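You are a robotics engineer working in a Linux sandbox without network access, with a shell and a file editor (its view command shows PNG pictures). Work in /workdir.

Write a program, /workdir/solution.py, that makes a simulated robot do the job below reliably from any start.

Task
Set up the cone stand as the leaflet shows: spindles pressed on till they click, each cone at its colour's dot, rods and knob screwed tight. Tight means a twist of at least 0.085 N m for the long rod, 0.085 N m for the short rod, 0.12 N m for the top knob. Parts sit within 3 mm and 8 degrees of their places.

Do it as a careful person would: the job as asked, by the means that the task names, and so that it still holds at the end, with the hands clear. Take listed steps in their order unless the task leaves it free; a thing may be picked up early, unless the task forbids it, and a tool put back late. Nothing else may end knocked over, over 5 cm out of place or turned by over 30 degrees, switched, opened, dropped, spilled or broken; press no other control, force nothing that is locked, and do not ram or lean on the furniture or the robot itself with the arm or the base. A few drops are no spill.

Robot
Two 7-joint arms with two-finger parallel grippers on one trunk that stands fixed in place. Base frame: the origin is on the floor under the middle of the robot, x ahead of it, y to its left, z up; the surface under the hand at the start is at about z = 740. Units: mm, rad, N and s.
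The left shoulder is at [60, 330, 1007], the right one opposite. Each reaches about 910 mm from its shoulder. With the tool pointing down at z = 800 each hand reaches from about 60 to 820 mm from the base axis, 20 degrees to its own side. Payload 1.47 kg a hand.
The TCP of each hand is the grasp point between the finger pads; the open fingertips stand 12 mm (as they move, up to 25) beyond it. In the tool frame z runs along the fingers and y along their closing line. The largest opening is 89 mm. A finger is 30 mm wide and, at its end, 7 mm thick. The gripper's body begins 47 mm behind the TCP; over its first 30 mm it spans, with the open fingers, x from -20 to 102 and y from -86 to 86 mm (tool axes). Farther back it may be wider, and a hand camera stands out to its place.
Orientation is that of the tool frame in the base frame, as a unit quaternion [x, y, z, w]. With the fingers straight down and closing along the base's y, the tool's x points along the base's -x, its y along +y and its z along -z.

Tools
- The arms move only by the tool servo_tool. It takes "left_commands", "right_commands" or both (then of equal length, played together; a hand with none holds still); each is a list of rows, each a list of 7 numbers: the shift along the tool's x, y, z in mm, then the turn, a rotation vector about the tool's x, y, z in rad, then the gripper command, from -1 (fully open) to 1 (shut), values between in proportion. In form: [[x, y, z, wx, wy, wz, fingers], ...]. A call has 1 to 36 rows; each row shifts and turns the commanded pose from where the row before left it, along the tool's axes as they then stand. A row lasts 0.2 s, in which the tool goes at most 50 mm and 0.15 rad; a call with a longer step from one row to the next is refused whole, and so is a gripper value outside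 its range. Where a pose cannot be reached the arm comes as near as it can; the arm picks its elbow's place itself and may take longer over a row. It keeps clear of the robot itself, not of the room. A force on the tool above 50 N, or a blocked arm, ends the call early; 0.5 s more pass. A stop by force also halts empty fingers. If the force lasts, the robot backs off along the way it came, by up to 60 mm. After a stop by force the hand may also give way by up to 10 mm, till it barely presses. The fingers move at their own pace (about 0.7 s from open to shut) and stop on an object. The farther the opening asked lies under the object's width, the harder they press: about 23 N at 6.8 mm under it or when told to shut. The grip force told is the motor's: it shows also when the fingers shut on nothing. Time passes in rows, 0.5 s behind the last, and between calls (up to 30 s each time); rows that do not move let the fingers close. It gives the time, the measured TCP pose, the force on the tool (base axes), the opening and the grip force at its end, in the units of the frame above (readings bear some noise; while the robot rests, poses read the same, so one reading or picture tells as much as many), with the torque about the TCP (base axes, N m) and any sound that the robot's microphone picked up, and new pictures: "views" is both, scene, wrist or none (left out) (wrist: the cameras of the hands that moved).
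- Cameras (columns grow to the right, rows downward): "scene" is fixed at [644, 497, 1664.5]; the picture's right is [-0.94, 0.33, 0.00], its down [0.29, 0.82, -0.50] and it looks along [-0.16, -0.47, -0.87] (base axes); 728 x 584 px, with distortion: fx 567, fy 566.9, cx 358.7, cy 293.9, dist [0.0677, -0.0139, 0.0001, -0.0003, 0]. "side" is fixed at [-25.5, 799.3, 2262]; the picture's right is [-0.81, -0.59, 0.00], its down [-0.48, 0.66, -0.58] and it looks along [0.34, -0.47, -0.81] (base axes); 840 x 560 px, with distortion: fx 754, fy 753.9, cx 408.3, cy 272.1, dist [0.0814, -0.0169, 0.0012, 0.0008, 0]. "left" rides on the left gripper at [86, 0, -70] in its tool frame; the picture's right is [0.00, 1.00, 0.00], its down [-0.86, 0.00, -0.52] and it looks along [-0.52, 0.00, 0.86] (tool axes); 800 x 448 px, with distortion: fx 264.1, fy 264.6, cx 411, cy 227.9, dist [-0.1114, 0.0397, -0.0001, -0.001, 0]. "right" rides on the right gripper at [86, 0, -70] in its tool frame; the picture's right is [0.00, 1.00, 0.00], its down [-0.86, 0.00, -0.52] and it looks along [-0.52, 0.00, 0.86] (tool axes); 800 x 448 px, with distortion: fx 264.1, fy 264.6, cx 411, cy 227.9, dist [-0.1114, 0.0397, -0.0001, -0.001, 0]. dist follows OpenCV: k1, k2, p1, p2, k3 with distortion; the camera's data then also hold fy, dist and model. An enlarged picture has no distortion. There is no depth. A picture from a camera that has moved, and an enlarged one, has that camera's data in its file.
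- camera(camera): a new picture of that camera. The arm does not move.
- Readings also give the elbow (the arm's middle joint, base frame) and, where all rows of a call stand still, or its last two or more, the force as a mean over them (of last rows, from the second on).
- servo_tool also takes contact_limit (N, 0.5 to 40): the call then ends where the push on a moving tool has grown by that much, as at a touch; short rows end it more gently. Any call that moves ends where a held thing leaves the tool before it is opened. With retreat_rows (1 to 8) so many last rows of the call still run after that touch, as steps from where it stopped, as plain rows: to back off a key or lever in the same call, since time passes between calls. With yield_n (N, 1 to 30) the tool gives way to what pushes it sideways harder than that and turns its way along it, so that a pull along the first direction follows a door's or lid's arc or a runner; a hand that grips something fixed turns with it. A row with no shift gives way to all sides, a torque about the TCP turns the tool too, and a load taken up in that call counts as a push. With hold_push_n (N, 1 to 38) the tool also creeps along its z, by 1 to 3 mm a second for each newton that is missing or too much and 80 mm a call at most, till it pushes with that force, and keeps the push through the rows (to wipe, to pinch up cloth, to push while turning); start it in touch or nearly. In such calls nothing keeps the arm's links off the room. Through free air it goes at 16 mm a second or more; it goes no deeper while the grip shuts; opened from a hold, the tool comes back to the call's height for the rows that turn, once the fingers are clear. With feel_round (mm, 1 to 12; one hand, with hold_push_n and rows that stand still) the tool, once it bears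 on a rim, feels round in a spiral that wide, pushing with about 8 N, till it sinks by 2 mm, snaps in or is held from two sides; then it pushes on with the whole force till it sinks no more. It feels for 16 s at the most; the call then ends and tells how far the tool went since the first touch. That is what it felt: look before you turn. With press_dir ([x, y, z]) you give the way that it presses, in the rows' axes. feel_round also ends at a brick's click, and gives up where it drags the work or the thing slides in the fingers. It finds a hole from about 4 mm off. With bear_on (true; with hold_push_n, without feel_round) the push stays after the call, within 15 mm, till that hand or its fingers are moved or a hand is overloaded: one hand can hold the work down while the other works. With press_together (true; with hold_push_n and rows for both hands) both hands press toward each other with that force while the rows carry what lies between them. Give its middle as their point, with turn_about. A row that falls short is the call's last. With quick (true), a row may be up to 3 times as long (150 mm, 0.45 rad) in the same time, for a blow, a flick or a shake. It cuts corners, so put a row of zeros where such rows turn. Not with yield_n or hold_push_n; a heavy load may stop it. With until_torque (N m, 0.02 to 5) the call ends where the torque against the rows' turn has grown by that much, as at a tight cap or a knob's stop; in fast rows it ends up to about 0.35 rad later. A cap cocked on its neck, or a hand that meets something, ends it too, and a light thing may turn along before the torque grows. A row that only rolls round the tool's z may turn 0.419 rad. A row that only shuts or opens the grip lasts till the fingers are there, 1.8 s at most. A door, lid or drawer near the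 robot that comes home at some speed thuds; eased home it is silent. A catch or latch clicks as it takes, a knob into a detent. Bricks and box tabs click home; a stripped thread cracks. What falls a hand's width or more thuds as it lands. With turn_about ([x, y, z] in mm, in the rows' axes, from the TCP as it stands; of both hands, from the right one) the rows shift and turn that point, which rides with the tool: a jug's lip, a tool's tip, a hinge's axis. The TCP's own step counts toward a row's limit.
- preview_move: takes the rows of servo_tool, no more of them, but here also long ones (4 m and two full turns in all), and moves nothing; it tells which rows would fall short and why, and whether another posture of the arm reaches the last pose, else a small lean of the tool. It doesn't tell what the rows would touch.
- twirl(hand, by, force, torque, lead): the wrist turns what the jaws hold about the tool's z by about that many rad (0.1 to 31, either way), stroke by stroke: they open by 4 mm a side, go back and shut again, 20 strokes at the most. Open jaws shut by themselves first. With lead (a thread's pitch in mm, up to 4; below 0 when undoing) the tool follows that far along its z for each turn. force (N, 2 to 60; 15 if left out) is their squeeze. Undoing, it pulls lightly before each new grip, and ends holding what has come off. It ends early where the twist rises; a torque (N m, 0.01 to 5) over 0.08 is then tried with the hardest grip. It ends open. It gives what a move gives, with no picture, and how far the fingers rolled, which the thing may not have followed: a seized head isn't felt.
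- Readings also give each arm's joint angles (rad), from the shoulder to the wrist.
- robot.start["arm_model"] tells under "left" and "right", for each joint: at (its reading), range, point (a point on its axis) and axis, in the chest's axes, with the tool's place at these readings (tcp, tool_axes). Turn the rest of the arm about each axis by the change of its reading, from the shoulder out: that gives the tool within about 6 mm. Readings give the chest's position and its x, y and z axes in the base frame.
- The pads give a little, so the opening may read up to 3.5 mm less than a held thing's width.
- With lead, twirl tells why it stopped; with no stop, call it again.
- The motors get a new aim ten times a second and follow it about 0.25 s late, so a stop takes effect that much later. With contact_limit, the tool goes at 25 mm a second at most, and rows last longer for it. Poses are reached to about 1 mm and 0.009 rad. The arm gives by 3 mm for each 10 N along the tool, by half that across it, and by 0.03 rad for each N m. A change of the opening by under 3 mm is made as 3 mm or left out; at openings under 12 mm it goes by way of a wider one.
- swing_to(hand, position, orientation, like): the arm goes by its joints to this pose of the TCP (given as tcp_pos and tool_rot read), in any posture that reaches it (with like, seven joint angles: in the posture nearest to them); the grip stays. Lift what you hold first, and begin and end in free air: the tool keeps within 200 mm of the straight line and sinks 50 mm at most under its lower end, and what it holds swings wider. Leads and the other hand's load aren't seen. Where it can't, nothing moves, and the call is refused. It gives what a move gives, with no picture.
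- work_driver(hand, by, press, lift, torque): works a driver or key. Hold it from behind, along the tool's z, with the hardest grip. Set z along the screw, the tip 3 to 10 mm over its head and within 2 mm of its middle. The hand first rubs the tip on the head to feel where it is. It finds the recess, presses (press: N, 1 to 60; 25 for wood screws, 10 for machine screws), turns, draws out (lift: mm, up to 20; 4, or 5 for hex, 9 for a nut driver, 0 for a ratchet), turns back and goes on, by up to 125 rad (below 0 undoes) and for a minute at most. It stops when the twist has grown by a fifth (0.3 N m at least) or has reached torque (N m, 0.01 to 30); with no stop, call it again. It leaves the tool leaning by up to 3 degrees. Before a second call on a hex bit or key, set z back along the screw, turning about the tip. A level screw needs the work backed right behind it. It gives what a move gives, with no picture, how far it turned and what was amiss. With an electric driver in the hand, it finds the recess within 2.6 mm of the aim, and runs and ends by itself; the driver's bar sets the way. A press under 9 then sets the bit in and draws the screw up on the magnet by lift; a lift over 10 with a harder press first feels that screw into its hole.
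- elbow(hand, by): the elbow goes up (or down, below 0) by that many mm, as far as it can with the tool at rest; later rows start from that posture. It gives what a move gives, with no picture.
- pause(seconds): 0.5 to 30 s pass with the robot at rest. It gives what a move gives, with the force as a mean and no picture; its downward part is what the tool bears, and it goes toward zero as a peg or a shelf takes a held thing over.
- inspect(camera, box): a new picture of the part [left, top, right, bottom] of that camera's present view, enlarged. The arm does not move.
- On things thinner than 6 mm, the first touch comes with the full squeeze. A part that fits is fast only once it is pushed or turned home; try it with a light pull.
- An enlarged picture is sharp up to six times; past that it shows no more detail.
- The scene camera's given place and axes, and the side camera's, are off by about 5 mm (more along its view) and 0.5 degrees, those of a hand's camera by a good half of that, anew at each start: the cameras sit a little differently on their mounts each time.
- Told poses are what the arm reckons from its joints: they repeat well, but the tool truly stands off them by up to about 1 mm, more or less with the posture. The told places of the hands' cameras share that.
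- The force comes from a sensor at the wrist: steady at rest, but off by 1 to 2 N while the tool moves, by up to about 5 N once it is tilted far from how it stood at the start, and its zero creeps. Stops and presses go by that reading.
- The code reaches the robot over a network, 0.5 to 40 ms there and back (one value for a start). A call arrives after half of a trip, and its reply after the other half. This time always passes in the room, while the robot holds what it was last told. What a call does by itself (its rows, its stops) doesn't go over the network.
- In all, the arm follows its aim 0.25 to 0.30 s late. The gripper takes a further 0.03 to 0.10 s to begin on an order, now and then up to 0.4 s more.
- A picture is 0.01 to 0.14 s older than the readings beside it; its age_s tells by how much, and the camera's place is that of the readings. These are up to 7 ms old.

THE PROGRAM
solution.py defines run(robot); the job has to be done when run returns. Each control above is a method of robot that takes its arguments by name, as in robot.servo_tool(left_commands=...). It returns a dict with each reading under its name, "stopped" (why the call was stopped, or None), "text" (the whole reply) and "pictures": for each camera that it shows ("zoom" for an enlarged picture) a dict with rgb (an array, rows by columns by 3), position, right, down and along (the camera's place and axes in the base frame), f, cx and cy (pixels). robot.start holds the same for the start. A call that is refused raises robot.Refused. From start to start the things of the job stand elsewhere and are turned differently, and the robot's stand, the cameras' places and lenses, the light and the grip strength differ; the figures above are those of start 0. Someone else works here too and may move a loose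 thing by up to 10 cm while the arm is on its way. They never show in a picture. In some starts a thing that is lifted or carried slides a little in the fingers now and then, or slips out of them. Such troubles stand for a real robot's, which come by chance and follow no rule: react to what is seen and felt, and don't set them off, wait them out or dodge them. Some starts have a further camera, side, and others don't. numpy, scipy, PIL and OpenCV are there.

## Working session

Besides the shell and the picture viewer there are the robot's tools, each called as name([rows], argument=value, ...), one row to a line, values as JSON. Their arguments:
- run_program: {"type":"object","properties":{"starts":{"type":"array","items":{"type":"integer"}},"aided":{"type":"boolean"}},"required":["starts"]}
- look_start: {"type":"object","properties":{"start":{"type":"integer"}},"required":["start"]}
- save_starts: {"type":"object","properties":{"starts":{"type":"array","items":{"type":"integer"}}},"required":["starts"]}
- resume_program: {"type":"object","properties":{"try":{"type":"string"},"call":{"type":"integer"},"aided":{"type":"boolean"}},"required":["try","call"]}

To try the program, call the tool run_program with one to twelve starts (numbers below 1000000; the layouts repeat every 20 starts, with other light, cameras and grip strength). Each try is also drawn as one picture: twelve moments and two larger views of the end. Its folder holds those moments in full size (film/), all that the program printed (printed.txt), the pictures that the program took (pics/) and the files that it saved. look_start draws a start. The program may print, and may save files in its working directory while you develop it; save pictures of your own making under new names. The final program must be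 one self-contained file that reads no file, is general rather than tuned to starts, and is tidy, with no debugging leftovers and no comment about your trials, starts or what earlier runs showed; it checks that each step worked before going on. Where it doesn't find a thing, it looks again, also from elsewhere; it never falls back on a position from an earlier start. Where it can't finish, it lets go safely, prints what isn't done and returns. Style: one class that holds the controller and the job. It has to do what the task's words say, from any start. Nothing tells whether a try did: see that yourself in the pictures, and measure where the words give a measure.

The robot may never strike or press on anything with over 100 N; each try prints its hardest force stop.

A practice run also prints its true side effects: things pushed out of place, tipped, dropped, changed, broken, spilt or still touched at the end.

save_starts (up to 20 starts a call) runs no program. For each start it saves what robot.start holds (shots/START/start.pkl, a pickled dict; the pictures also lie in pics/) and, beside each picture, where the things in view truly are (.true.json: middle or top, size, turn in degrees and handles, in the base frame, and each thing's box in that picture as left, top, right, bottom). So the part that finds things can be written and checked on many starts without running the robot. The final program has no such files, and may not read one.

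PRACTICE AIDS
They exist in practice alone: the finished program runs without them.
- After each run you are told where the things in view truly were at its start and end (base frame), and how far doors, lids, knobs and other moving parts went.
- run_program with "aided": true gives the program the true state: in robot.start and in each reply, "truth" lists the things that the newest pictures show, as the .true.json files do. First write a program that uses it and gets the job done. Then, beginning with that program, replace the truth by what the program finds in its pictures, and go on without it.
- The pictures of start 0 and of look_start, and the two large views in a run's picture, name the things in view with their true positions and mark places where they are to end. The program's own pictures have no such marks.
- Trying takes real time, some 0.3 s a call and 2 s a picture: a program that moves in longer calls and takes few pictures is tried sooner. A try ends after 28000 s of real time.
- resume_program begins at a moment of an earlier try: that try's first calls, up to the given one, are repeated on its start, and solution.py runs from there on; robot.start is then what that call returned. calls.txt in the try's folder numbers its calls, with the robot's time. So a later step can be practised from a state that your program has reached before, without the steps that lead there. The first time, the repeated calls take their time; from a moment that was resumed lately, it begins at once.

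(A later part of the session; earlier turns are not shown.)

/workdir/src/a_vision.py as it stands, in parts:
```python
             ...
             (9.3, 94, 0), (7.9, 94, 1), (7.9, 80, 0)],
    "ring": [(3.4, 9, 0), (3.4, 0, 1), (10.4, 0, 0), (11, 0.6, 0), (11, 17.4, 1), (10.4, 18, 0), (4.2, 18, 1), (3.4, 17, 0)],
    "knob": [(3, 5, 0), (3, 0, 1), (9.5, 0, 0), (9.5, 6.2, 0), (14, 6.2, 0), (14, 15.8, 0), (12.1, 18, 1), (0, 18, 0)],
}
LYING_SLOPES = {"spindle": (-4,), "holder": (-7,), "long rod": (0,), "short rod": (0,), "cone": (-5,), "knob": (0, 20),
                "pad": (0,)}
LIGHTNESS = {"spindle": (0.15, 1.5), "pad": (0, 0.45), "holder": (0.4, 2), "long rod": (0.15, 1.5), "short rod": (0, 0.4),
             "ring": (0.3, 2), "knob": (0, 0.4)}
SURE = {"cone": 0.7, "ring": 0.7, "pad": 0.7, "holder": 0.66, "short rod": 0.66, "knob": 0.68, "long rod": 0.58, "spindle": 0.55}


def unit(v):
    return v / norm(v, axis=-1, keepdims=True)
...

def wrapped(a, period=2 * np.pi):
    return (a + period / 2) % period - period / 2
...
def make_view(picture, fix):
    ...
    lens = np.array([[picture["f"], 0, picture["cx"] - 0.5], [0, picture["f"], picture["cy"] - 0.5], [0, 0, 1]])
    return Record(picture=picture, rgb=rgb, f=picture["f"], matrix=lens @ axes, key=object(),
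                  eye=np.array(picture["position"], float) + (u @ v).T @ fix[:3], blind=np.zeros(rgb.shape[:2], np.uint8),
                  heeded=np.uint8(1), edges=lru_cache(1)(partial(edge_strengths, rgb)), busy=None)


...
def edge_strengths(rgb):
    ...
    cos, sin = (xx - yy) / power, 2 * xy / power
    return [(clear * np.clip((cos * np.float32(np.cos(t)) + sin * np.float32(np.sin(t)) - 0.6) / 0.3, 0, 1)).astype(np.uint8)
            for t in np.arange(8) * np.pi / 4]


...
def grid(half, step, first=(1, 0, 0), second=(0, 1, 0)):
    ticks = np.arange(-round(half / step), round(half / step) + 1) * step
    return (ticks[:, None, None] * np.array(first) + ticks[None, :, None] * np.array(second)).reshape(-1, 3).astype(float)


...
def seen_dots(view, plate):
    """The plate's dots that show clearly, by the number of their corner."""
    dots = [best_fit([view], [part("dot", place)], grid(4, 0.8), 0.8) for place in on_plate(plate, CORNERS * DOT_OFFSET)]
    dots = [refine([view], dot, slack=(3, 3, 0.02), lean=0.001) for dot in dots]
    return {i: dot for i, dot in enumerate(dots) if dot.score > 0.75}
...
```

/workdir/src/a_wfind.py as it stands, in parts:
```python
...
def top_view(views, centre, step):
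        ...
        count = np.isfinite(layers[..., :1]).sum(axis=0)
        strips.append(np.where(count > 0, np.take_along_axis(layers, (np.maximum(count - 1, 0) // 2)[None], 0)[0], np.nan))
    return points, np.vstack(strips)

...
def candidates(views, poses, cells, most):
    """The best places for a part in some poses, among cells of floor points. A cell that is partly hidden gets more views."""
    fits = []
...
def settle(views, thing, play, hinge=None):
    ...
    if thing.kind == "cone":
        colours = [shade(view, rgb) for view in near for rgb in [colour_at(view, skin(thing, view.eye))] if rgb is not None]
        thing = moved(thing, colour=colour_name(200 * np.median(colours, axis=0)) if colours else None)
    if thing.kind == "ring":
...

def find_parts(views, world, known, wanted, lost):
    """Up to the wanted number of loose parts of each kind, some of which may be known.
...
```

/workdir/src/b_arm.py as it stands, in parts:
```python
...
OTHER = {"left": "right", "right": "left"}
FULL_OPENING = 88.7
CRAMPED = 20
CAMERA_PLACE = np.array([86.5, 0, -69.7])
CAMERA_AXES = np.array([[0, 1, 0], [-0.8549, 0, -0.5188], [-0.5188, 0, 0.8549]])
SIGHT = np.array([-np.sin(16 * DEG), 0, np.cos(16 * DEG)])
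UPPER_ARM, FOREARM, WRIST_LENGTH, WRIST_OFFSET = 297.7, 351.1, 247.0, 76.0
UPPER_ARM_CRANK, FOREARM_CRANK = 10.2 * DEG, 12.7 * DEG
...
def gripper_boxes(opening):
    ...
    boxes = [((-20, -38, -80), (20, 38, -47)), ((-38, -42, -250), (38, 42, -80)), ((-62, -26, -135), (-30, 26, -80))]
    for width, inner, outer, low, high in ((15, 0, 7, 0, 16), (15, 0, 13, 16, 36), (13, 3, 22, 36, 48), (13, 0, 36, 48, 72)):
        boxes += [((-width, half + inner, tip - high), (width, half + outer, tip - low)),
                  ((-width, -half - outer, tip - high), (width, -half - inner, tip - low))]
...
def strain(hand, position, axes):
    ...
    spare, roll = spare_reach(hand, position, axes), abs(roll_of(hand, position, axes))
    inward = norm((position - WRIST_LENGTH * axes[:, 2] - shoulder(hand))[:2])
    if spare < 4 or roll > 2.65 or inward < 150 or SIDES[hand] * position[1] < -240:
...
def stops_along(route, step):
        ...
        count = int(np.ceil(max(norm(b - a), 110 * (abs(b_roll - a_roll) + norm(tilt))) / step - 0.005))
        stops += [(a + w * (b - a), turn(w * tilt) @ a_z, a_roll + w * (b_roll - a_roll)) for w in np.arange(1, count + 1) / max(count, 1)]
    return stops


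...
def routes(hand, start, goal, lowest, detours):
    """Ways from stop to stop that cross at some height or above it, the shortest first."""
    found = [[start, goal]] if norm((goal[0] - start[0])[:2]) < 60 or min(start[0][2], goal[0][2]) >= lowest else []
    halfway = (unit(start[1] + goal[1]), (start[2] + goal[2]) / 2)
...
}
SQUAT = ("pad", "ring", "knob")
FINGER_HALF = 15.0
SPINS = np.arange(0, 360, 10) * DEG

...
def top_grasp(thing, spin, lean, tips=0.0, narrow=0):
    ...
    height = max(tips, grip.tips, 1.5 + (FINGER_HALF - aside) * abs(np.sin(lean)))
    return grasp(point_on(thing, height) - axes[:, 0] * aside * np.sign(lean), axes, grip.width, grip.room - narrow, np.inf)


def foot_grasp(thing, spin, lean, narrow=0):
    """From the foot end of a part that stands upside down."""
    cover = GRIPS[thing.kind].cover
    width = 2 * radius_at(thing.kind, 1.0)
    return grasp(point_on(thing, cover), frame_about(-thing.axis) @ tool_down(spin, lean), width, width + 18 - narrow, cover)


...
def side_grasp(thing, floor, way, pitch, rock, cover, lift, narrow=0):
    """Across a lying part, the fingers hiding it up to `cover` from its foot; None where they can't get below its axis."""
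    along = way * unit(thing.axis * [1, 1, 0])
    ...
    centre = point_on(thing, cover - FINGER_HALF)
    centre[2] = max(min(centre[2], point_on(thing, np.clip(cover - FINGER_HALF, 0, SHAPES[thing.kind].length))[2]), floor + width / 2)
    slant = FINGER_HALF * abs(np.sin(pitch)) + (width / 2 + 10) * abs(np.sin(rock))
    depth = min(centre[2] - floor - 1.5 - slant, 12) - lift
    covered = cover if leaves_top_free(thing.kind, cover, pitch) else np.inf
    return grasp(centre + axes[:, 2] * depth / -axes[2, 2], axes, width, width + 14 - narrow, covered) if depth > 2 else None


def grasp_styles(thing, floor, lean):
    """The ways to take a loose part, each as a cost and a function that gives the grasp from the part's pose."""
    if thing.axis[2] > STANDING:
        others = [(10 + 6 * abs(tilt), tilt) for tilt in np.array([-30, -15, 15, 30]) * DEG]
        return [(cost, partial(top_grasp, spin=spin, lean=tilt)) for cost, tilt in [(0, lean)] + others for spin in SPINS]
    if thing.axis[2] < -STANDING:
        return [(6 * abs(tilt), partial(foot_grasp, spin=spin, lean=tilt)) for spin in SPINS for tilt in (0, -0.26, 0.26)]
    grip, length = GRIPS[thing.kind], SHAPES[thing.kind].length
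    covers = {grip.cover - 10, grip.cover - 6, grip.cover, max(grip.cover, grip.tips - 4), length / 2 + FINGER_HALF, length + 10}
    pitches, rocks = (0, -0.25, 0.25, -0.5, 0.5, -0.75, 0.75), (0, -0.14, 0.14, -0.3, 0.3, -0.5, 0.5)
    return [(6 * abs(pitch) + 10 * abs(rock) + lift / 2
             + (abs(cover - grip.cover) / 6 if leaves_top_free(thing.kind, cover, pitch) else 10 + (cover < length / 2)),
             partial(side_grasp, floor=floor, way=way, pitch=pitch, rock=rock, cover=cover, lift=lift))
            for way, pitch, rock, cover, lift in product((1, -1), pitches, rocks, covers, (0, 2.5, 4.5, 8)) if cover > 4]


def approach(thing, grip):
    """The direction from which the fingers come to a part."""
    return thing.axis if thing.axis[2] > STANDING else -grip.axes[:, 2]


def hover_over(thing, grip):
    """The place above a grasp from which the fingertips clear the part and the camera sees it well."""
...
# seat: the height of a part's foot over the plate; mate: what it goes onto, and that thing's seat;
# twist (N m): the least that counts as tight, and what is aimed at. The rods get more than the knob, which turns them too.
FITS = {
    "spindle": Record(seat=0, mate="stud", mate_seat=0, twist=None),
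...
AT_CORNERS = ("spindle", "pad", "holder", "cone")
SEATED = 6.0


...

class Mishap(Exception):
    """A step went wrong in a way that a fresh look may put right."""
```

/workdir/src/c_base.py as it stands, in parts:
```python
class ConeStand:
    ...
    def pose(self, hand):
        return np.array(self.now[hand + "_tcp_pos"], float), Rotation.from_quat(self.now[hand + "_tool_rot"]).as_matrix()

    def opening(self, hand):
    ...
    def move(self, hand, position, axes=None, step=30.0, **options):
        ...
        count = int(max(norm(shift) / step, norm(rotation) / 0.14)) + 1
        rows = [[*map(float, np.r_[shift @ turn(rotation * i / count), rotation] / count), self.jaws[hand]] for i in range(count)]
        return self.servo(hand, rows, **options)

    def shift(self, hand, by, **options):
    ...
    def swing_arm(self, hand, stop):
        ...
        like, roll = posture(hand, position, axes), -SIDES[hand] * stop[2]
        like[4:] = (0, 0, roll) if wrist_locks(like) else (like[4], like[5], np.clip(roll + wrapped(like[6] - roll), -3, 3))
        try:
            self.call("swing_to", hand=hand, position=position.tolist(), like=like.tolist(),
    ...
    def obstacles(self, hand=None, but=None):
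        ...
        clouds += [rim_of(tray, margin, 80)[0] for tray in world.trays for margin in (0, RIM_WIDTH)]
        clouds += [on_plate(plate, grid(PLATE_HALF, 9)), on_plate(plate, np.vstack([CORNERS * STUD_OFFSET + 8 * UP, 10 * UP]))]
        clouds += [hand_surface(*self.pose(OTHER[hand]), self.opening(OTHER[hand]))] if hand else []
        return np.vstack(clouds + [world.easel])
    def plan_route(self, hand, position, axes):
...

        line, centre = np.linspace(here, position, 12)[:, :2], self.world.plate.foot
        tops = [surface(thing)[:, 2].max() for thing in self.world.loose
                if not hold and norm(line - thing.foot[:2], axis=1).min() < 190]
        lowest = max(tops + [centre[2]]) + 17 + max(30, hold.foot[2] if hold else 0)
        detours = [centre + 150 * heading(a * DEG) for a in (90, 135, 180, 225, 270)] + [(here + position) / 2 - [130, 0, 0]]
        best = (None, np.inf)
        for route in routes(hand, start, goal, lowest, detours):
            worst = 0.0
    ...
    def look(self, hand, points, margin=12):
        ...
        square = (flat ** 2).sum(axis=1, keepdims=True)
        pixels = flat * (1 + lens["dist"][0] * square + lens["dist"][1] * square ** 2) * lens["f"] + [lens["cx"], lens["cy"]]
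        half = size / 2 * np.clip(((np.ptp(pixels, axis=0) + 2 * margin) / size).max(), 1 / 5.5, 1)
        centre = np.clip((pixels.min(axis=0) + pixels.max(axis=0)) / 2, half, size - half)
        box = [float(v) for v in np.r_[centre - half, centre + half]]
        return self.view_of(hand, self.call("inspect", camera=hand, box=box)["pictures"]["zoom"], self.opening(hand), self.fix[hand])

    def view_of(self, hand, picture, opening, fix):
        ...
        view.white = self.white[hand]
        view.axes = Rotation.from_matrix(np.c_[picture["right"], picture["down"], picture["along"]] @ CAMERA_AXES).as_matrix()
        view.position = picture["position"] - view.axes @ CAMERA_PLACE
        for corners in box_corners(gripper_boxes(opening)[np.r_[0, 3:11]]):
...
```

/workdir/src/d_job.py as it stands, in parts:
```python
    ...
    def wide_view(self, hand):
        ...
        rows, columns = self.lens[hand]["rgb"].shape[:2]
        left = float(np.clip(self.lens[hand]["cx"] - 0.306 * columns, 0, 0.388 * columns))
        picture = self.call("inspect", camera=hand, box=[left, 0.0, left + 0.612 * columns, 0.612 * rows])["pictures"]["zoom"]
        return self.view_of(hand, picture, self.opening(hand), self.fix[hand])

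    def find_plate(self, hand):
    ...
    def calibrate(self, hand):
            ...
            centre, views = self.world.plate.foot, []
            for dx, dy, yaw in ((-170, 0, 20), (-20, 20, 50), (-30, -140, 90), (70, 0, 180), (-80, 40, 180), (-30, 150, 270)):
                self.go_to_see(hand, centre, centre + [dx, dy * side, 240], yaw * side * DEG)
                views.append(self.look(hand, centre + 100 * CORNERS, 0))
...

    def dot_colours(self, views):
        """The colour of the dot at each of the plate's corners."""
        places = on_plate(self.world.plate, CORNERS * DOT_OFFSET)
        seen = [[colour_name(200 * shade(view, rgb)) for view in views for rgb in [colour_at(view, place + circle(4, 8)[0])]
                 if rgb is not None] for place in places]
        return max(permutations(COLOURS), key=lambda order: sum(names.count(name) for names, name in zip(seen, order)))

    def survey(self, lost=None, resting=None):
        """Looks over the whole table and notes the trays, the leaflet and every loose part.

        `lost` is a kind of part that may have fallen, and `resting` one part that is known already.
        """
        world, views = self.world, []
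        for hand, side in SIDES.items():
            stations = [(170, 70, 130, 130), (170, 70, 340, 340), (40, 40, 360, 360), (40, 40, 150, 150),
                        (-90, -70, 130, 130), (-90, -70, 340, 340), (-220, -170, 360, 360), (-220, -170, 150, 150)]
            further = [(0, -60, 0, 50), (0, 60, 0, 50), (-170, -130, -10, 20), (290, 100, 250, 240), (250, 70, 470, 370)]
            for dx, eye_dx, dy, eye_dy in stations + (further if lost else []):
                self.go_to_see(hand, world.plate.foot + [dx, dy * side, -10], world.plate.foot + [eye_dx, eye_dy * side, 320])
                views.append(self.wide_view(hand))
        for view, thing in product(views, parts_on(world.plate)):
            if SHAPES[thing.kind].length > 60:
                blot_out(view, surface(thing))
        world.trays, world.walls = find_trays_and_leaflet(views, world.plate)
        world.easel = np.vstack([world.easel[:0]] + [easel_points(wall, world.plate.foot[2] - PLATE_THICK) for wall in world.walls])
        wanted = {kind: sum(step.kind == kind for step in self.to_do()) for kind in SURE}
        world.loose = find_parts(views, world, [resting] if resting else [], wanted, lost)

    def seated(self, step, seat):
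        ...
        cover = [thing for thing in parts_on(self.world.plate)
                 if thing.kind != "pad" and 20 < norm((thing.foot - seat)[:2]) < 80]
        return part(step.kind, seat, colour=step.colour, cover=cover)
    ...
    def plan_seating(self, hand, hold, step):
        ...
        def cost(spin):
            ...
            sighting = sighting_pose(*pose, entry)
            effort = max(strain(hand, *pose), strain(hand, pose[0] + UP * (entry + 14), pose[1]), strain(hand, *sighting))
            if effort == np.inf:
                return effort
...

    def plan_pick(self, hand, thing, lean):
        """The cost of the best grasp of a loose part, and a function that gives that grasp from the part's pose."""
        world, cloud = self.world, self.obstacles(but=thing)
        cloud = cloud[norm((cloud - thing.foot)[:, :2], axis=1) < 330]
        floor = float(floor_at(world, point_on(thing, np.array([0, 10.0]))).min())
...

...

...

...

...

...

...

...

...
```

```bash
cd /workdir && python3 - <<'EOF'
from ed import *
rep('''def wrapped(a,''','''def apart(a, b):
    """The distance between points as seen from above."""
    return norm(np.subtract(a, b)[..., :2], axis=-1)


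def wrapped(a,''')
rep('''norm((position - WRIST_LENGTH * axes[:, 2] - shoulder(hand))[:2])''','''apart(position - WRIST_LENGTH * axes[:, 2], shoulder(hand))''')
rep('''norm((goal[0] - start[0])[:2])''','''apart(goal[0], start[0])''')
rep('''norm(line - thing.foot[:2], axis=1).min()''','''apart(line, thing.foot).min()''')
rep('''np.linspace(here, position, 12)[:, :2],''','''np.linspace(here, position, 12),''')
rep('''20 < norm((thing.foot - seat)[:2]) < 80''','''20 < apart(thing.foot, seat) < 80''')
rep('''norm((cloud - thing.foot)[:, :2], axis=1)''','''apart(cloud, thing.foot)''')
rep('''norm((thing.foot - self.seat_of(step))[:2])''','''apart(thing.foot, self.seat_of(step))''')
rep('''norm((points - other.foot)[:, :2], axis=1)''','''apart(points, other.foot)''')
rep('''norm((cloud - spot)[cloud[:, 2] < spot[2] + 120, :2], axis=1)''','''apart(cloud[cloud[:, 2] < spot[2] + 120], spot)''')
rep('''norm(spot[:2] - [450, 0])''','''apart(spot, [450, 0, 0])''')
rep('''            mate.cover = [self.in_hand(hand)] + [thing for thing in parts_on(self.world.plate) if thing.kind != mate.kind
                                                 and norm((thing.foot - seat)[:2]) < 80]
''','''            mate.cover = [self.in_hand(hand)] + [thing for thing in parts_on(self.world.plate)
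                                                 if thing.kind != mate.kind and apart(thing.foot, seat) < 80]
''')
rep('''norm((seen.foot - seat)[:2])''','''apart(seen.foot, seat)''')

# ---- the kit
rep('''(10.4, 18, 0), (4.2, 18, 1), (3.4, 17, 0)],''','''(10.4, 18, 0),
             (4.2, 18, 1), (3.4, 17, 0)],''')
rep('''LYING_SLOPES = {"spindle": (-4,), "holder": (-7,), "long rod": (0,), "short rod": (0,), "cone": (-5,), "knob": (0, 20),
                "pad": (0,)}
LIGHTNESS = {"spindle": (0.15, 1.5), "pad": (0, 0.45), "holder": (0.4, 2), "long rod": (0.15, 1.5), "short rod": (0, 0.4),
             "ring": (0.3, 2), "knob": (0, 0.4)}
SURE = {"cone": 0.7, "ring": 0.7, "pad": 0.7, "holder": 0.66, "short rod": 0.66, "knob": 0.68, "long rod": 0.58, "spindle": 0.55}
''','''# The slopes (degrees) of a lying part's axis.
LYING_SLOPES = {"spindle": (-4,), "pad": (0,), "holder": (-7,), "long rod": (0,), "short rod": (0,), "cone": (-5,),
                "knob": (0, 20)}
# How light a part may look, as a share of the plate's white.
LIGHTNESS = {"spindle": (0.15, 1.5), "pad": (0, 0.45), "holder": (0.4, 2), "long rod": (0.15, 1.5),
             "short rod": (0, 0.4), "ring": (0.3, 2), "knob": (0, 0.4)}
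# The rating from which a part counts as surely found. The parts that are easiest to tell are looked for first.
SURE = {"cone": 0.7, "ring": 0.7, "pad": 0.7, "holder": 0.66, "short rod": 0.66, "knob": 0.68, "long rod": 0.58,
        "spindle": 0.55}
''')
rep('''def unit(v):''','''# ---------------------------------------------------------------- geometry

def unit(v):''')
rep('''    return Record(picture=picture, rgb=rgb, f=picture["f"], matrix=lens @ axes, key=object(),
                  eye=np.array(picture["position"], float) + (u @ v).T @ fix[:3], blind=np.zeros(rgb.shape[:2], np.uint8),
                  heeded=np.uint8(1), edges=lru_cache(1)(partial(edge_strengths, rgb)), busy=None)
''','''    eye = np.array(picture["position"], float) + (u @ v).T @ fix[:3]
    return Record(picture=picture, rgb=rgb, f=picture["f"], matrix=lens @ axes, eye=eye, key=object(), busy=None,
                  blind=np.zeros(rgb.shape[:2], np.uint8), heeded=np.uint8(1),
                  edges=lru_cache(1)(partial(edge_strengths, rgb)))
''')
rep('''    return [(clear * np.clip((cos * np.float32(np.cos(t)) + sin * np.float32(np.sin(t)) - 0.6) / 0.3, 0, 1)).astype(np.uint8)
            for t in np.arange(8) * np.pi / 4]
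''','''    alignments = (cos * np.float32(np.cos(t)) + sin * np.float32(np.sin(t)) for t in np.arange(8) * np.pi / 4)
    return [(clear * np.clip((alignment - 0.6) / 0.3, 0, 1)).astype(np.uint8) for alignment in alignments]
''')
rep('''    ticks = np.arange(-round(half / step), round(half / step) + 1) * step
    return (ticks[:, None, None] * np.array(first) + ticks[None, :, None] * np.array(second)).reshape(-1, 3).astype(float)
''','''    """Points on a square about the origin, spanned by two directions."""
    ticks = np.arange(-round(half / step), round(half / step) + 1.0) * step
    return (ticks[:, None, None] * np.array(first) + ticks[None, :, None] * np.array(second)).reshape(-1, 3)
''')
rep('''    dots = [best_fit([view], [part("dot", place)], grid(4, 0.8), 0.8) for place in on_plate(plate, CORNERS * DOT_OFFSET)]
''','''    places = on_plate(plate, CORNERS * DOT_OFFSET)
    dots = [best_fit([view], [part("dot", place)], grid(4, 0.8), 0.8) for place in places]
''')
rep('''        strips.append(np.where(count > 0, np.take_along_axis(layers, (np.maximum(count - 1, 0) // 2)[None], 0)[0], np.nan))
''','''        median = np.take_along_axis(layers, (np.maximum(count - 1, 0) // 2)[None], 0)[0]
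        strips.append(np.where(count > 0, median, np.nan))
''')
rep('''    """The best places for a part in some poses, among cells of floor points. A cell that is partly hidden gets more views."""''',
'''    """The best places for a part in some poses, among cells of floor points. A partly hidden cell gets more views."""''')
rep('''        colours = [shade(view, rgb) for view in near for rgb in [colour_at(view, skin(thing, view.eye))] if rgb is not None]
''','''        colours = [shade(view, rgb) for view in near if (rgb := colour_at(view, skin(thing, view.eye))) is not None]
''')
func('find_parts','''
def admit(found, fit, fixed, most):
    """Some found parts with one more, unless it clashes with a fixed part or with one that fits nearly as well."""
    def clashes(thing):
        return overlap(fit, thing) or overlap(thing, fit)

    if any(map(clashes, fixed)) or sum(thing.kind == fit.kind for thing in found) >= most:
        return found
    if any(clashes(thing) and fit.score <= thing.score + 0.1 for thing in found):
        return found
    return [thing for thing in found if not clashes(thing)] + [fit]


def is_plausible(world, fit):
    """Whether a fit is good enough, clear of the leaflet, and not one that a closer look has disproved."""
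    disproved = any(thing.kind == fit.kind and thing.axis @ fit.axis > 0.9 and overlap(fit, thing)
                    for thing in world.mistaken)
    walled = any(inside(wall, middle(fit)) > 0 for wall in world.walls)
    return fit.score > SURE[fit.kind] - 0.15 and not disproved and not walled


def find_parts(views, world, known, wanted, lost):
    """Up to the wanted number of loose parts of each kind, some of which may be known.

    Rarer poses are tried where some are missing or doubtful, the rarest only for a kind that may have been lost.
    """
    found, cells = [], floor_cells(world, world.plate.foot, 600)
    wanted = {kind: count - sum(thing.kind == kind for thing in known) for kind, count in wanted.items()}
    for rarity, (kind, count) in product(range(3), wanted.items()):
        fits = [thing for thing in found if thing.kind == kind]
        poses = resting_poses(kind, rarity) if rarity < 2 or kind == lost else []
        enough = SURE[kind] + 0.15 * (kind == lost and rarity == 1)
        if not poses or sum(fit.score > enough for fit in fits) >= count:
            continue
        found = [thing for thing in found if thing.kind != kind]
        lines = [rim_of(tray, RIM_WIDTH / 2, 110)[0] for tray in world.trays]
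        lines += [wires_of(thing) for thing in found if thing.kind == "ring"]
        plain = [without_lines(view, np.vstack(lines)) for view in views] if kind == "spindle" and lines else views
        guesses = candidates(plain, poses, cells, 3 * count + 6)
        fits += [settle(plain, guess, height_play(world, guess)) for guess in guesses]
        for fit in sorted(fits, key=lambda fit: -fit.score):
            if is_plausible(world, fit):
                found = admit(found, fit, known + parts_on(world.plate), count)
    return found + known
''')

# ---- arms
rep('''    for width, inner, outer, low, high in ((15, 0, 7, 0, 16), (15, 0, 13, 16, 36), (13, 3, 22, 36, 48), (13, 0, 36, 48, 72)):
''','''    for width, inner, outer, low, high in FINGER_SECTIONS:
''')
rep('''FULL_OPENING = 88.7
CRAMPED = 20
''','''FULL_OPENING = 88.7
FINGER_HALF = 15.0
# A finger from its tip back: half its width, its inner and outer face, and the section's start and end.
FINGER_SECTIONS = ((15, 0, 7, 0, 16), (15, 0, 13, 16, 36), (13, 3, 22, 36, 48), (13, 0, 36, 48, 72))
CRAMPED = 20  # the cost of a pose that all but touches something
''')
rep('''SQUAT = ("pad", "ring", "knob")
FINGER_HALF = 15.0
''','''SQUAT = ("pad", "ring", "knob")
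''')
rep('''        stops += [(a + w * (b - a), turn(w * tilt) @ a_z, a_roll + w * (b_roll - a_roll)) for w in np.arange(1, count + 1) / max(count, 1)]
''','''        stops += [(a + w * (b - a), turn(w * tilt) @ a_z, a_roll + w * (b_roll - a_roll))
                  for w in np.arange(1, count + 1) / max(count, 1)]
''')
rep('''    return grasp(point_on(thing, height) - axes[:, 0] * aside * np.sign(lean), axes, grip.width, grip.room - narrow, np.inf)
''','''    tip = point_on(thing, height) - axes[:, 0] * aside * np.sign(lean)
    return grasp(tip, axes, grip.width, grip.room - narrow, np.inf)
''')
rep('''    cover = GRIPS[thing.kind].cover
    width = 2 * radius_at(thing.kind, 1.0)
    return grasp(point_on(thing, cover), frame_about(-thing.axis) @ tool_down(spin, lean), width, width + 18 - narrow, cover)
''','''    cover, width = GRIPS[thing.kind].cover, 2 * radius_at(thing.kind, 1.0)
    axes = frame_about(-thing.axis) @ tool_down(spin, lean)
    return grasp(point_on(thing, cover), axes, width, width + 18 - narrow, cover)
''')
rep('''    """Across a lying part, the fingers hiding it up to `cover` from its foot; None where they can't get below its axis."""''',
'''    """Across a lying part, hiding it up to `cover` from its foot; None where the fingers can't get below its axis."""''')
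rep('''    centre[2] = max(min(centre[2], point_on(thing, np.clip(cover - FINGER_HALF, 0, SHAPES[thing.kind].length))[2]), floor + width / 2)
''','''    nearest = point_on(thing, np.clip(cover - FINGER_HALF, 0, SHAPES[thing.kind].length))
    centre[2] = max(min(centre[2], nearest[2]), floor + width / 2)
''')
rep('''    covered = cover if leaves_top_free(thing.kind, cover, pitch) else np.inf
    return grasp(centre + axes[:, 2] * depth / -axes[2, 2], axes, width, width + 14 - narrow, covered) if depth > 2 else None
''','''    if depth <= 2:
        return None
    covered = cover if leaves_top_free(thing.kind, cover, pitch) else np.inf
    return grasp(centre + axes[:, 2] * depth / -axes[2, 2], axes, width, width + 14 - narrow, covered)
''')
func('grasp_styles','''
def grasp_styles(thing, floor, lean):
    """The ways to take a loose part, each as a cost and a function that gives the grasp from the part's pose."""
    if thing.axis[2] > STANDING:
        tilts = [(0, lean)] + [(10 + 6 * abs(tilt), tilt) for tilt in np.array([-30, -15, 15, 30]) * DEG]
        return [(cost, partial(top_grasp, spin=spin, lean=tilt)) for (cost, tilt), spin in product(tilts, SPINS)]
    if thing.axis[2] < -STANDING:
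        return [(6 * abs(tilt), partial(foot_grasp, spin=spin, lean=tilt))
                for spin, tilt in product(SPINS, (0, -0.26, 0.26))]
    usual, tips, length = GRIPS[thing.kind].cover, GRIPS[thing.kind].tips, SHAPES[thing.kind].length
    covers = {usual - 10, usual - 6, usual, max(usual, tips - 4), length / 2 + FINGER_HALF, length + 10}
    pitches, rocks = (0, -0.25, 0.25, -0.5, 0.5, -0.75, 0.75), (0, -0.14, 0.14, -0.3, 0.3, -0.5, 0.5)

    def cost_of(pitch, rock, cover, lift):
        detour = abs(cover - usual) / 6 if leaves_top_free(thing.kind, cover, pitch) else 10 + (cover < length / 2)
        return 6 * abs(pitch) + 10 * abs(rock) + lift / 2 + detour

    return [(cost_of(pitch, rock, cover, lift),
             partial(side_grasp, floor=floor, way=way, pitch=pitch, rock=rock, cover=cover, lift=lift))
            for way, pitch, rock, cover, lift in product((1, -1), pitches, rocks, covers, (0, 2.5, 4.5, 8))
            if cover > 4]
''')
rep('''# twist (N m): the least that counts as tight, and what is aimed at. The rods get more than the knob, which turns them too.
''','''# twist (N m): the least that is accepted, and what is aimed at. Rods get more, as the knob's twist passes through them.
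''')
rep('''SEATED = 6.0
''','''SEATED = 6.0  # a part that bears on something within this height of its seat is on it
''')

# ---- moving
rep('''        return np.array(self.now[hand + "_tcp_pos"], float), Rotation.from_quat(self.now[hand + "_tool_rot"]).as_matrix()
''','''        axes = Rotation.from_quat(self.now[hand + "_tool_rot"]).as_matrix()
        return np.array(self.now[hand + "_tcp_pos"], float), axes
''')
rep('''        rows = [[*map(float, np.r_[shift @ turn(rotation * i / count), rotation] / count), self.jaws[hand]] for i in range(count)]
        return self.servo(hand, rows, **options)
''','''        steps = [np.r_[shift @ turn(rotation * i / count), rotation] / count for i in range(count)]
        return self.servo(hand, [[*row.tolist(), self.jaws[hand]] for row in steps], **options)
''')
rep('''        like[4:] = (0, 0, roll) if wrist_locks(like) else (like[4], like[5], np.clip(roll + wrapped(like[6] - roll), -3, 3))
''','''        if wrist_locks(like):
            like[4:] = 0, 0, roll
        else:
            like[6] = np.clip(roll + wrapped(like[6] - roll), -3, 3)
''')
rep('''        clouds += [on_plate(plate, grid(PLATE_HALF, 9)), on_plate(plate, np.vstack([CORNERS * STUD_OFFSET + 8 * UP, 10 * UP]))]
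''','''        clouds += [on_plate(plate, np.vstack([grid(PLATE_HALF, 9), CORNERS * STUD_OFFSET + 8 * UP, 10 * UP]))]
''')
rep('''        detours = [centre + 150 * heading(a * DEG) for a in (90, 135, 180, 225, 270)] + [(here + position) / 2 - [130, 0, 0]]
''','''        detours = [centre + 150 * heading(a * DEG) for a in (90, 135, 180, 225, 270)]
        detours.append((here + position) / 2 - [130, 0, 0])
''')
rep('''        pixels = flat * (1 + lens["dist"][0] * square + lens["dist"][1] * square ** 2) * lens["f"] + [lens["cx"], lens["cy"]]
''','''        distortion = 1 + lens["dist"][0] * square + lens["dist"][1] * square ** 2
        pixels = flat * distortion * lens["f"] + [lens["cx"], lens["cy"]]
''')
rep('''        box = [float(v) for v in np.r_[centre - half, centre + half]]
        return self.view_of(hand, self.call("inspect", camera=hand, box=box)["pictures"]["zoom"], self.opening(hand), self.fix[hand])
''','''        return self.enlarge(hand, np.r_[centre - half, centre + half])

    def enlarge(self, hand, box):
        reply = self.call("inspect", camera=hand, box=[float(edge) for edge in box])
        return self.view_of(hand, reply["pictures"]["zoom"], self.opening(hand), self.fix[hand])
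''')
rep('''        view.axes = Rotation.from_matrix(np.c_[picture["right"], picture["down"], picture["along"]] @ CAMERA_AXES).as_matrix()
''','''        camera_axes = np.c_[picture["right"], picture["down"], picture["along"]]
        view.axes = Rotation.from_matrix(camera_axes @ CAMERA_AXES).as_matrix()
''')
rep('''        left = float(np.clip(self.lens[hand]["cx"] - 0.306 * columns, 0, 0.388 * columns))
        picture = self.call("inspect", camera=hand, box=[left, 0.0, left + 0.612 * columns, 0.612 * rows])["pictures"]["zoom"]
        return self.view_of(hand, picture, self.opening(hand), self.fix[hand])
''','''        left = np.clip(self.lens[hand]["cx"] - 0.306 * columns, 0, 0.388 * columns)
        return self.enlarge(hand, [left, 0, left + 0.612 * columns, 0.612 * rows])
''')
rep('''            for dx, dy, yaw in ((-170, 0, 20), (-20, 20, 50), (-30, -140, 90), (70, 0, 180), (-80, 40, 180), (-30, 150, 270)):
''','''            for dx, dy, yaw in CALIBRATION_EYES:
''')
rep('''class Mishap(Exception):''','''# Where the left camera goes, in x and y from the plate's middle; the right one mirrors this.
# For calibration: the eye and the tool's yaw in degrees. For a survey: the spot looked at, and the eye.
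CALIBRATION_EYES = ((-170, 0, 20), (-20, 20, 50), (-30, -140, 90), (70, 0, 180), (-80, 40, 180), (-30, 150, 270))
SURVEY_STATIONS = ((170, 130, 70, 130), (170, 340, 70, 340), (40, 360, 40, 360), (40, 150, 40, 150),
                   (-90, 130, -70, 130), (-90, 340, -70, 340), (-220, 360, -170, 360), (-220, 150, -170, 150))
FURTHER_STATIONS = ((0, 0, -60, 50), (0, 0, 60, 50), (-170, -10, -130, 20), (290, 250, 100, 240), (250, 470, 70, 370))


class Mishap(Exception):''')
func('dot_colours','''
    def dot_colours(self, views):
        """The colour of the dot at each of the plate's corners."""
        seen = [[colour_name(200 * shade(view, rgb)) for view in views
                 if (rgb := colour_at(view, place + circle(4, 8)[0])) is not None]
                for place in on_plate(self.world.plate, CORNERS * DOT_OFFSET)]
        return max(permutations(COLOURS), key=lambda order: sum(names.count(name) for names, name in zip(seen, order)))
''')
func('survey','''
    def survey(self, lost=None, resting=None):
        """Looks over the whole table and notes the trays, the leaflet and every loose part.

        `lost` is a kind of part that may have fallen, and `resting` one part that is known already.
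        """
        world, centre, views = self.world, self.world.plate.foot, []
        for hand, side in SIDES.items():
            for x, y, eye_x, eye_y in SURVEY_STATIONS + (FURTHER_STATIONS if lost else ()):
                self.go_to_see(hand, centre + [x, y * side, -10], centre + [eye_x, eye_y * side, 320])
                views.append(self.wide_view(hand))
        for view, thing in product(views, parts_on(world.plate)):
            if SHAPES[thing.kind].length > 60:
                blot_out(view, surface(thing))
        world.trays, world.walls = find_trays_and_leaflet(views, world.plate)
        easels = [easel_points(wall, centre[2] - PLATE_THICK) for wall in world.walls]
        world.easel = np.vstack([np.zeros((0, 3))] + easels)
        wanted = {kind: sum(step.kind == kind for step in self.to_do()) for kind in SURE}
        world.loose = find_parts(views, world, [resting] if resting else [], wanted, lost)
''')
rep('''            effort = max(strain(hand, *pose), strain(hand, pose[0] + UP * (entry + 14), pose[1]), strain(hand, *sighting))
''','''            effort = max(strain(hand, *stop) for stop in (pose, (pose[0] + UP * (entry + 14), pose[1]), sighting))
''')
func('plan_pick','''
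    def plan_pick(self, hand, thing, lean):
        """The cost of the best grasp of a loose part, and a function that gives that grasp from the part's pose."""
        world, cloud = self.world, self.obstacles(but=thing)
        cloud = cloud[apart(cloud, thing.foot) < 330]
        floor = float(floor_at(world, point_on(thing, np.array([0, 10.0]))).min())
        best = (np.inf, None)
        for cost, style in sorted(grasp_styles(thing, floor, lean), key=lambda option: option[0]):
            grip = style(thing) if cost < best[0] else None
            if grip is None or strain(hand, grip.position, grip.axes) == np.inf:
                continue
            position, axes, hover = grip.position, grip.axes, hover_over(thing, grip)
            cost += max(strain(hand, position, axes), strain(hand, hover, axes))
            cost += CRAMPED * (hand_surface(position, axes, grip.width)[:, 2].min() < floor - 0.5)
            cost += sum(8 for other in world.blocked
                        if norm(other.position - position) < 8 and abs(other.axes[:, 1] @ axes[:, 1]) > 0.85)
            if cost >= best[0] or clearance(position, axes, grip.room, None, world.easel) <= 4:
                continue
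            for narrow in (0, 8):
                opening = grip.room - narrow
                room = min(clearance(position, axes, gap, None, cloud) for gap in (opening, grip.width))
                if cost + narrow / 4 + squeeze(room) >= best[0]:
                    continue
                above = min(clearance(hover + UP * height, axes, opening, None, cloud) for height in range(0, 150, 25))
                total = cost + narrow / 4 + squeeze(min(room, above - 2)) + 12 * (room < 0.5)
                if above > 3 and total < best[0]:
                    best = (total, partial(style, narrow=narrow))
        return best
''')
rep('''            may_fit = lean == 0 or step.kind in AT_CORNERS
            seating = self.plan_seating(hand, hold_of(sample_part, grip.position, grip.axes), step)[0] if may_fit else np.inf
''','''            hold = hold_of(sample_part, grip.position, grip.axes)
            seating = self.plan_seating(hand, hold, step)[0] if lean == 0 or step.kind in AT_CORNERS else np.inf
''')
rep('''            takes = [(strain(taker, grip.position, grip.axes), grip, style) for style in styles for grip in [style(thing)]]
''','''            grips = [(style(thing), style) for style in styles]
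            takes = [(strain(taker, grip.position, grip.axes), grip, style) for grip, style in grips]
''')
rep('''                way = [clearance(position + share * shift, axes, self.opening(hand), None, cloud) for share in (0.3, 0.6, 1)]
''','''                way = [clearance(position + share * shift, axes, opening, None, cloud) for share in (0.3, 0.6, 1)]
''')
rep('''            (position, axes), cloud = self.pose(hand), self.obstacles(hand)
''','''            (position, axes), opening, cloud = self.pose(hand), self.opening(hand), self.obstacles(hand)
''')
rep('''            shifts = [axes @ shift for shift in ([0, 60, -25], [0, -60, -25], [0, 35, -35], [0, -35, -35], [50, 0, -25], [-40, 0, -25])]
            self.shift(hand, max(shifts + [50 * UP], key=room))
''','''            shifts = [0, 60, -25], [0, -60, -25], [0, 35, -35], [0, -35, -35], [50, 0, -25], [-40, 0, -25]
            self.shift(hand, max([axes @ shift for shift in shifts] + [50 * UP], key=room))
''')
rep('''        self.travel(taker, grip.position + thing.axis * (SHAPES[thing.kind].length - GRIPS[thing.kind].tips + 35), grip.axes)
''','''        standoff = SHAPES[thing.kind].length - GRIPS[thing.kind].tips + 35
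        self.travel(taker, grip.position + thing.axis * standoff, grip.axes)
''')
func('put_down','''
    def plan_put_down(self, hand):
        """The tool's pose that sets its part on a free spot between or on the trays."""
        world, hold, cloud = self.world, self.holds[hand], self.obstacles()
        outlines = [on_plate(world.plate, CORNERS * PLATE_HALF)] + [rim_of(tray, 0, 9)[0] for tray in world.trays]
        known = cv2.convexHull(np.float32(np.vstack(outlines)[:, :2]))
        body = surface(hold) - middle(hold)
        radius = norm(np.cross(body, hold.up), axis=1).max()
        level = moved(hold, foot=middle(hold) + hold.up * (body @ hold.up).min(), axis=hold.up)
        options = []
        for spot in world.plate.foot + grid(360, 20):
            spot[2] = floor_at(world, spot)
            room = apart(cloud[cloud[:, 2] < spot[2] + 120], spot).min() - radius
            if inside(known, spot) > 45 and room > 12:
                off_the_trays = spot[2] < world.plate.foot[2] - PLATE_THICK + 1
                cost = apart(spot, [450, 0, 0]) / 60 - min(room, 45) / 15 + 1.5 * off_the_trays
                poses = [upright_pose(level, spot, spin) for spin in SPINS[::4]]
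                options += [(cost + strain(hand, pose[0] + 30 * UP, pose[1]), pose) for pose in poses]
        options = [(cost + squeeze(clearance(*pose, hold.width + 16, None, cloud)), pose)
                   for cost, pose in sorted(options, key=lambda option: option[0])[:60] if cost < np.inf]
        if not options:
            raise Mishap(f"there's no room to put the {hold.kind} down")
        return min(options, key=lambda option: option[0])[1]

    def put_down(self, hand):
        """Sets the held part down: standing if it's held from its top, else about as it lay."""
        position, axes = self.plan_put_down(hand)
        self.park(OTHER[hand])
        self.travel(hand, position + 30 * UP, axes)
        self.feel_along(hand, position - 22 * UP, 25)
        thing, overrun = self.in_hand(hand), position[2] - self.pose(hand)[0][2]
        self.world.loose.append(moved(thing, foot=thing.foot + UP * overrun, score=1.0, play=0.0))
        self.let_go(hand, thing.width + 16)
        self.shift(hand, UP * 60, step=15)
''')
rep('''        """Pushes straight down in small steps, against the arm's sideways give, till a click or some force; then eases off."""''',
'''        """Pushes straight down, against the arm's sideways give, till a click or some force; then eases off."""''')
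rep('''            self.servo(hand, self.still(hand, 6), hold_push_n=20, feel_round=4, press_dir=(-self.pose(hand)[1][2]).tolist())
''','''            self.feel_round(hand, 20, 6)
''')
rep('''            self.servo(hand, self.still(hand, 3), hold_push_n=8, feel_round=4, press_dir=(-axes[2]).tolist())
''','''            self.feel_round(hand, 8, 3)
''')
rep('''    def press_home(self''','''    def feel_round(self, hand, force, rows):
        down = -self.pose(hand)[1][2]
        self.servo(hand, self.still(hand, rows), hold_push_n=force, feel_round=4, press_dir=down.tolist())

    def press_home(self''')
rep('''        """Turns on in small steps till the held part takes a twist, slips or turns freely again. Gives the greatest twist."""''',
'''        """Turns on in small steps till the part takes a twist, slips or turns freely. Gives the greatest twist."""''')
rep('''        A part that stays too high is lifted off for another try; if it won't come off, it has caught on its thread or stud.
''','''        A part that stays too high is lifted off for another try; if it won't come off, it has caught on already.
''')
func('list_steps','''
    def list_steps(self, colours):
        """The parts in the leaflet's order, each at its place on the plate; the farthest corners come first."""
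        corners = sorted(zip(CORNERS, colours), key=lambda pair: -on_plate(self.world.plate, pair[0]) @ [1, -0.3, 0])
        front = unit(sum(corner for corner, colour in corners if colour in ("yellow", "red")))
        steps = []
        for kind, fit in FITS.items():
            if kind in AT_CORNERS:
                steps += [part(kind, corner * STUD_OFFSET + UP * fit.seat, name=f"{kind} for the {colour} corner",
                               colour=colour if kind == "cone" else None) for corner, colour in corners]
            else:
                steps.append(part(kind, UP * fit.seat, name=kind, spoke=front * (kind == "ring")))
        return steps
''')
rep('''        outer = [(thing, settle(views, thing, 0)) for thing in parts_on(plate) if thing.kind in ("cone", "ring", "knob")]
        wrong = [thing.name for thing, seen in outer if seen.score < 0.45 or norm(seen.foot - thing.foot) > 4]
''','''        outer = [thing for thing in parts_on(plate) if thing.kind in ("cone", "ring", "knob")]
        fits = [(thing, settle(views, thing, 0)) for thing in outer]
        wrong = [thing.name for thing, seen in fits if seen.score < 0.45 or norm(seen.foot - thing.foot) > 4]
''')
EOF
./mk.sh final; awk 'length>120 {print FILENAME":"FNR":"$0}' src/*.py | sed 's/^src\///'
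```

```text
(no output)
```

```bash
cd /workdir; ls; wc -l src/*; cat mk.sh
```

```text
__pycache__
cal.py
cal1.pkl
dev.py
devtail.py
e.py
e1.py
e2.py
e3.py
e4.py
ed.py
end.py
fake.py
lg
lib.py
mk.sh
mont.py
o0.txt
o1.txt
pics
runs
shapefit.py
shots
slips.py
sol_028.py
sol_035.py
solution.py
src
src_019
src_025
src_028
src_034
src_035
start0
t0.py
t1.py
t10.py
t11.py
t12.py
t13.py
t14.py
t15.py
t16.py
t17.py
t18.py
t19.py
t2.py
t20.py
t21.py
t22.py
t23.py
t24.py
t25.py
t26.py
t27.py
t3.py
t4.py
t5.py
t6.py
t7.py
t8.py
t9.py
viz.py
vw.py
x.py
x0.py
x1.py
x2.py
x3.py
yaw.py
   466 src/a_vision.py
   324 src/a_wfind.py
   339 src/b_arm.py
   225 src/c_base.py
   643 src/d_job.py
  1997 total
#!/bin/bash
# mk.sh dev [resume-state]  |  mk.sh final
cd /workdir
if [ "$1" = final ]; then cat src/*.py > solution.py; else cat src/*.py devtail.py > solution.py; echo "RESUME='/workdir/$2'" >> solution.py; [ -n "$3" ] && cat $3 >> solution.py; fi
python3 -m py_compile solution.py && python3 -c "import solution"
```

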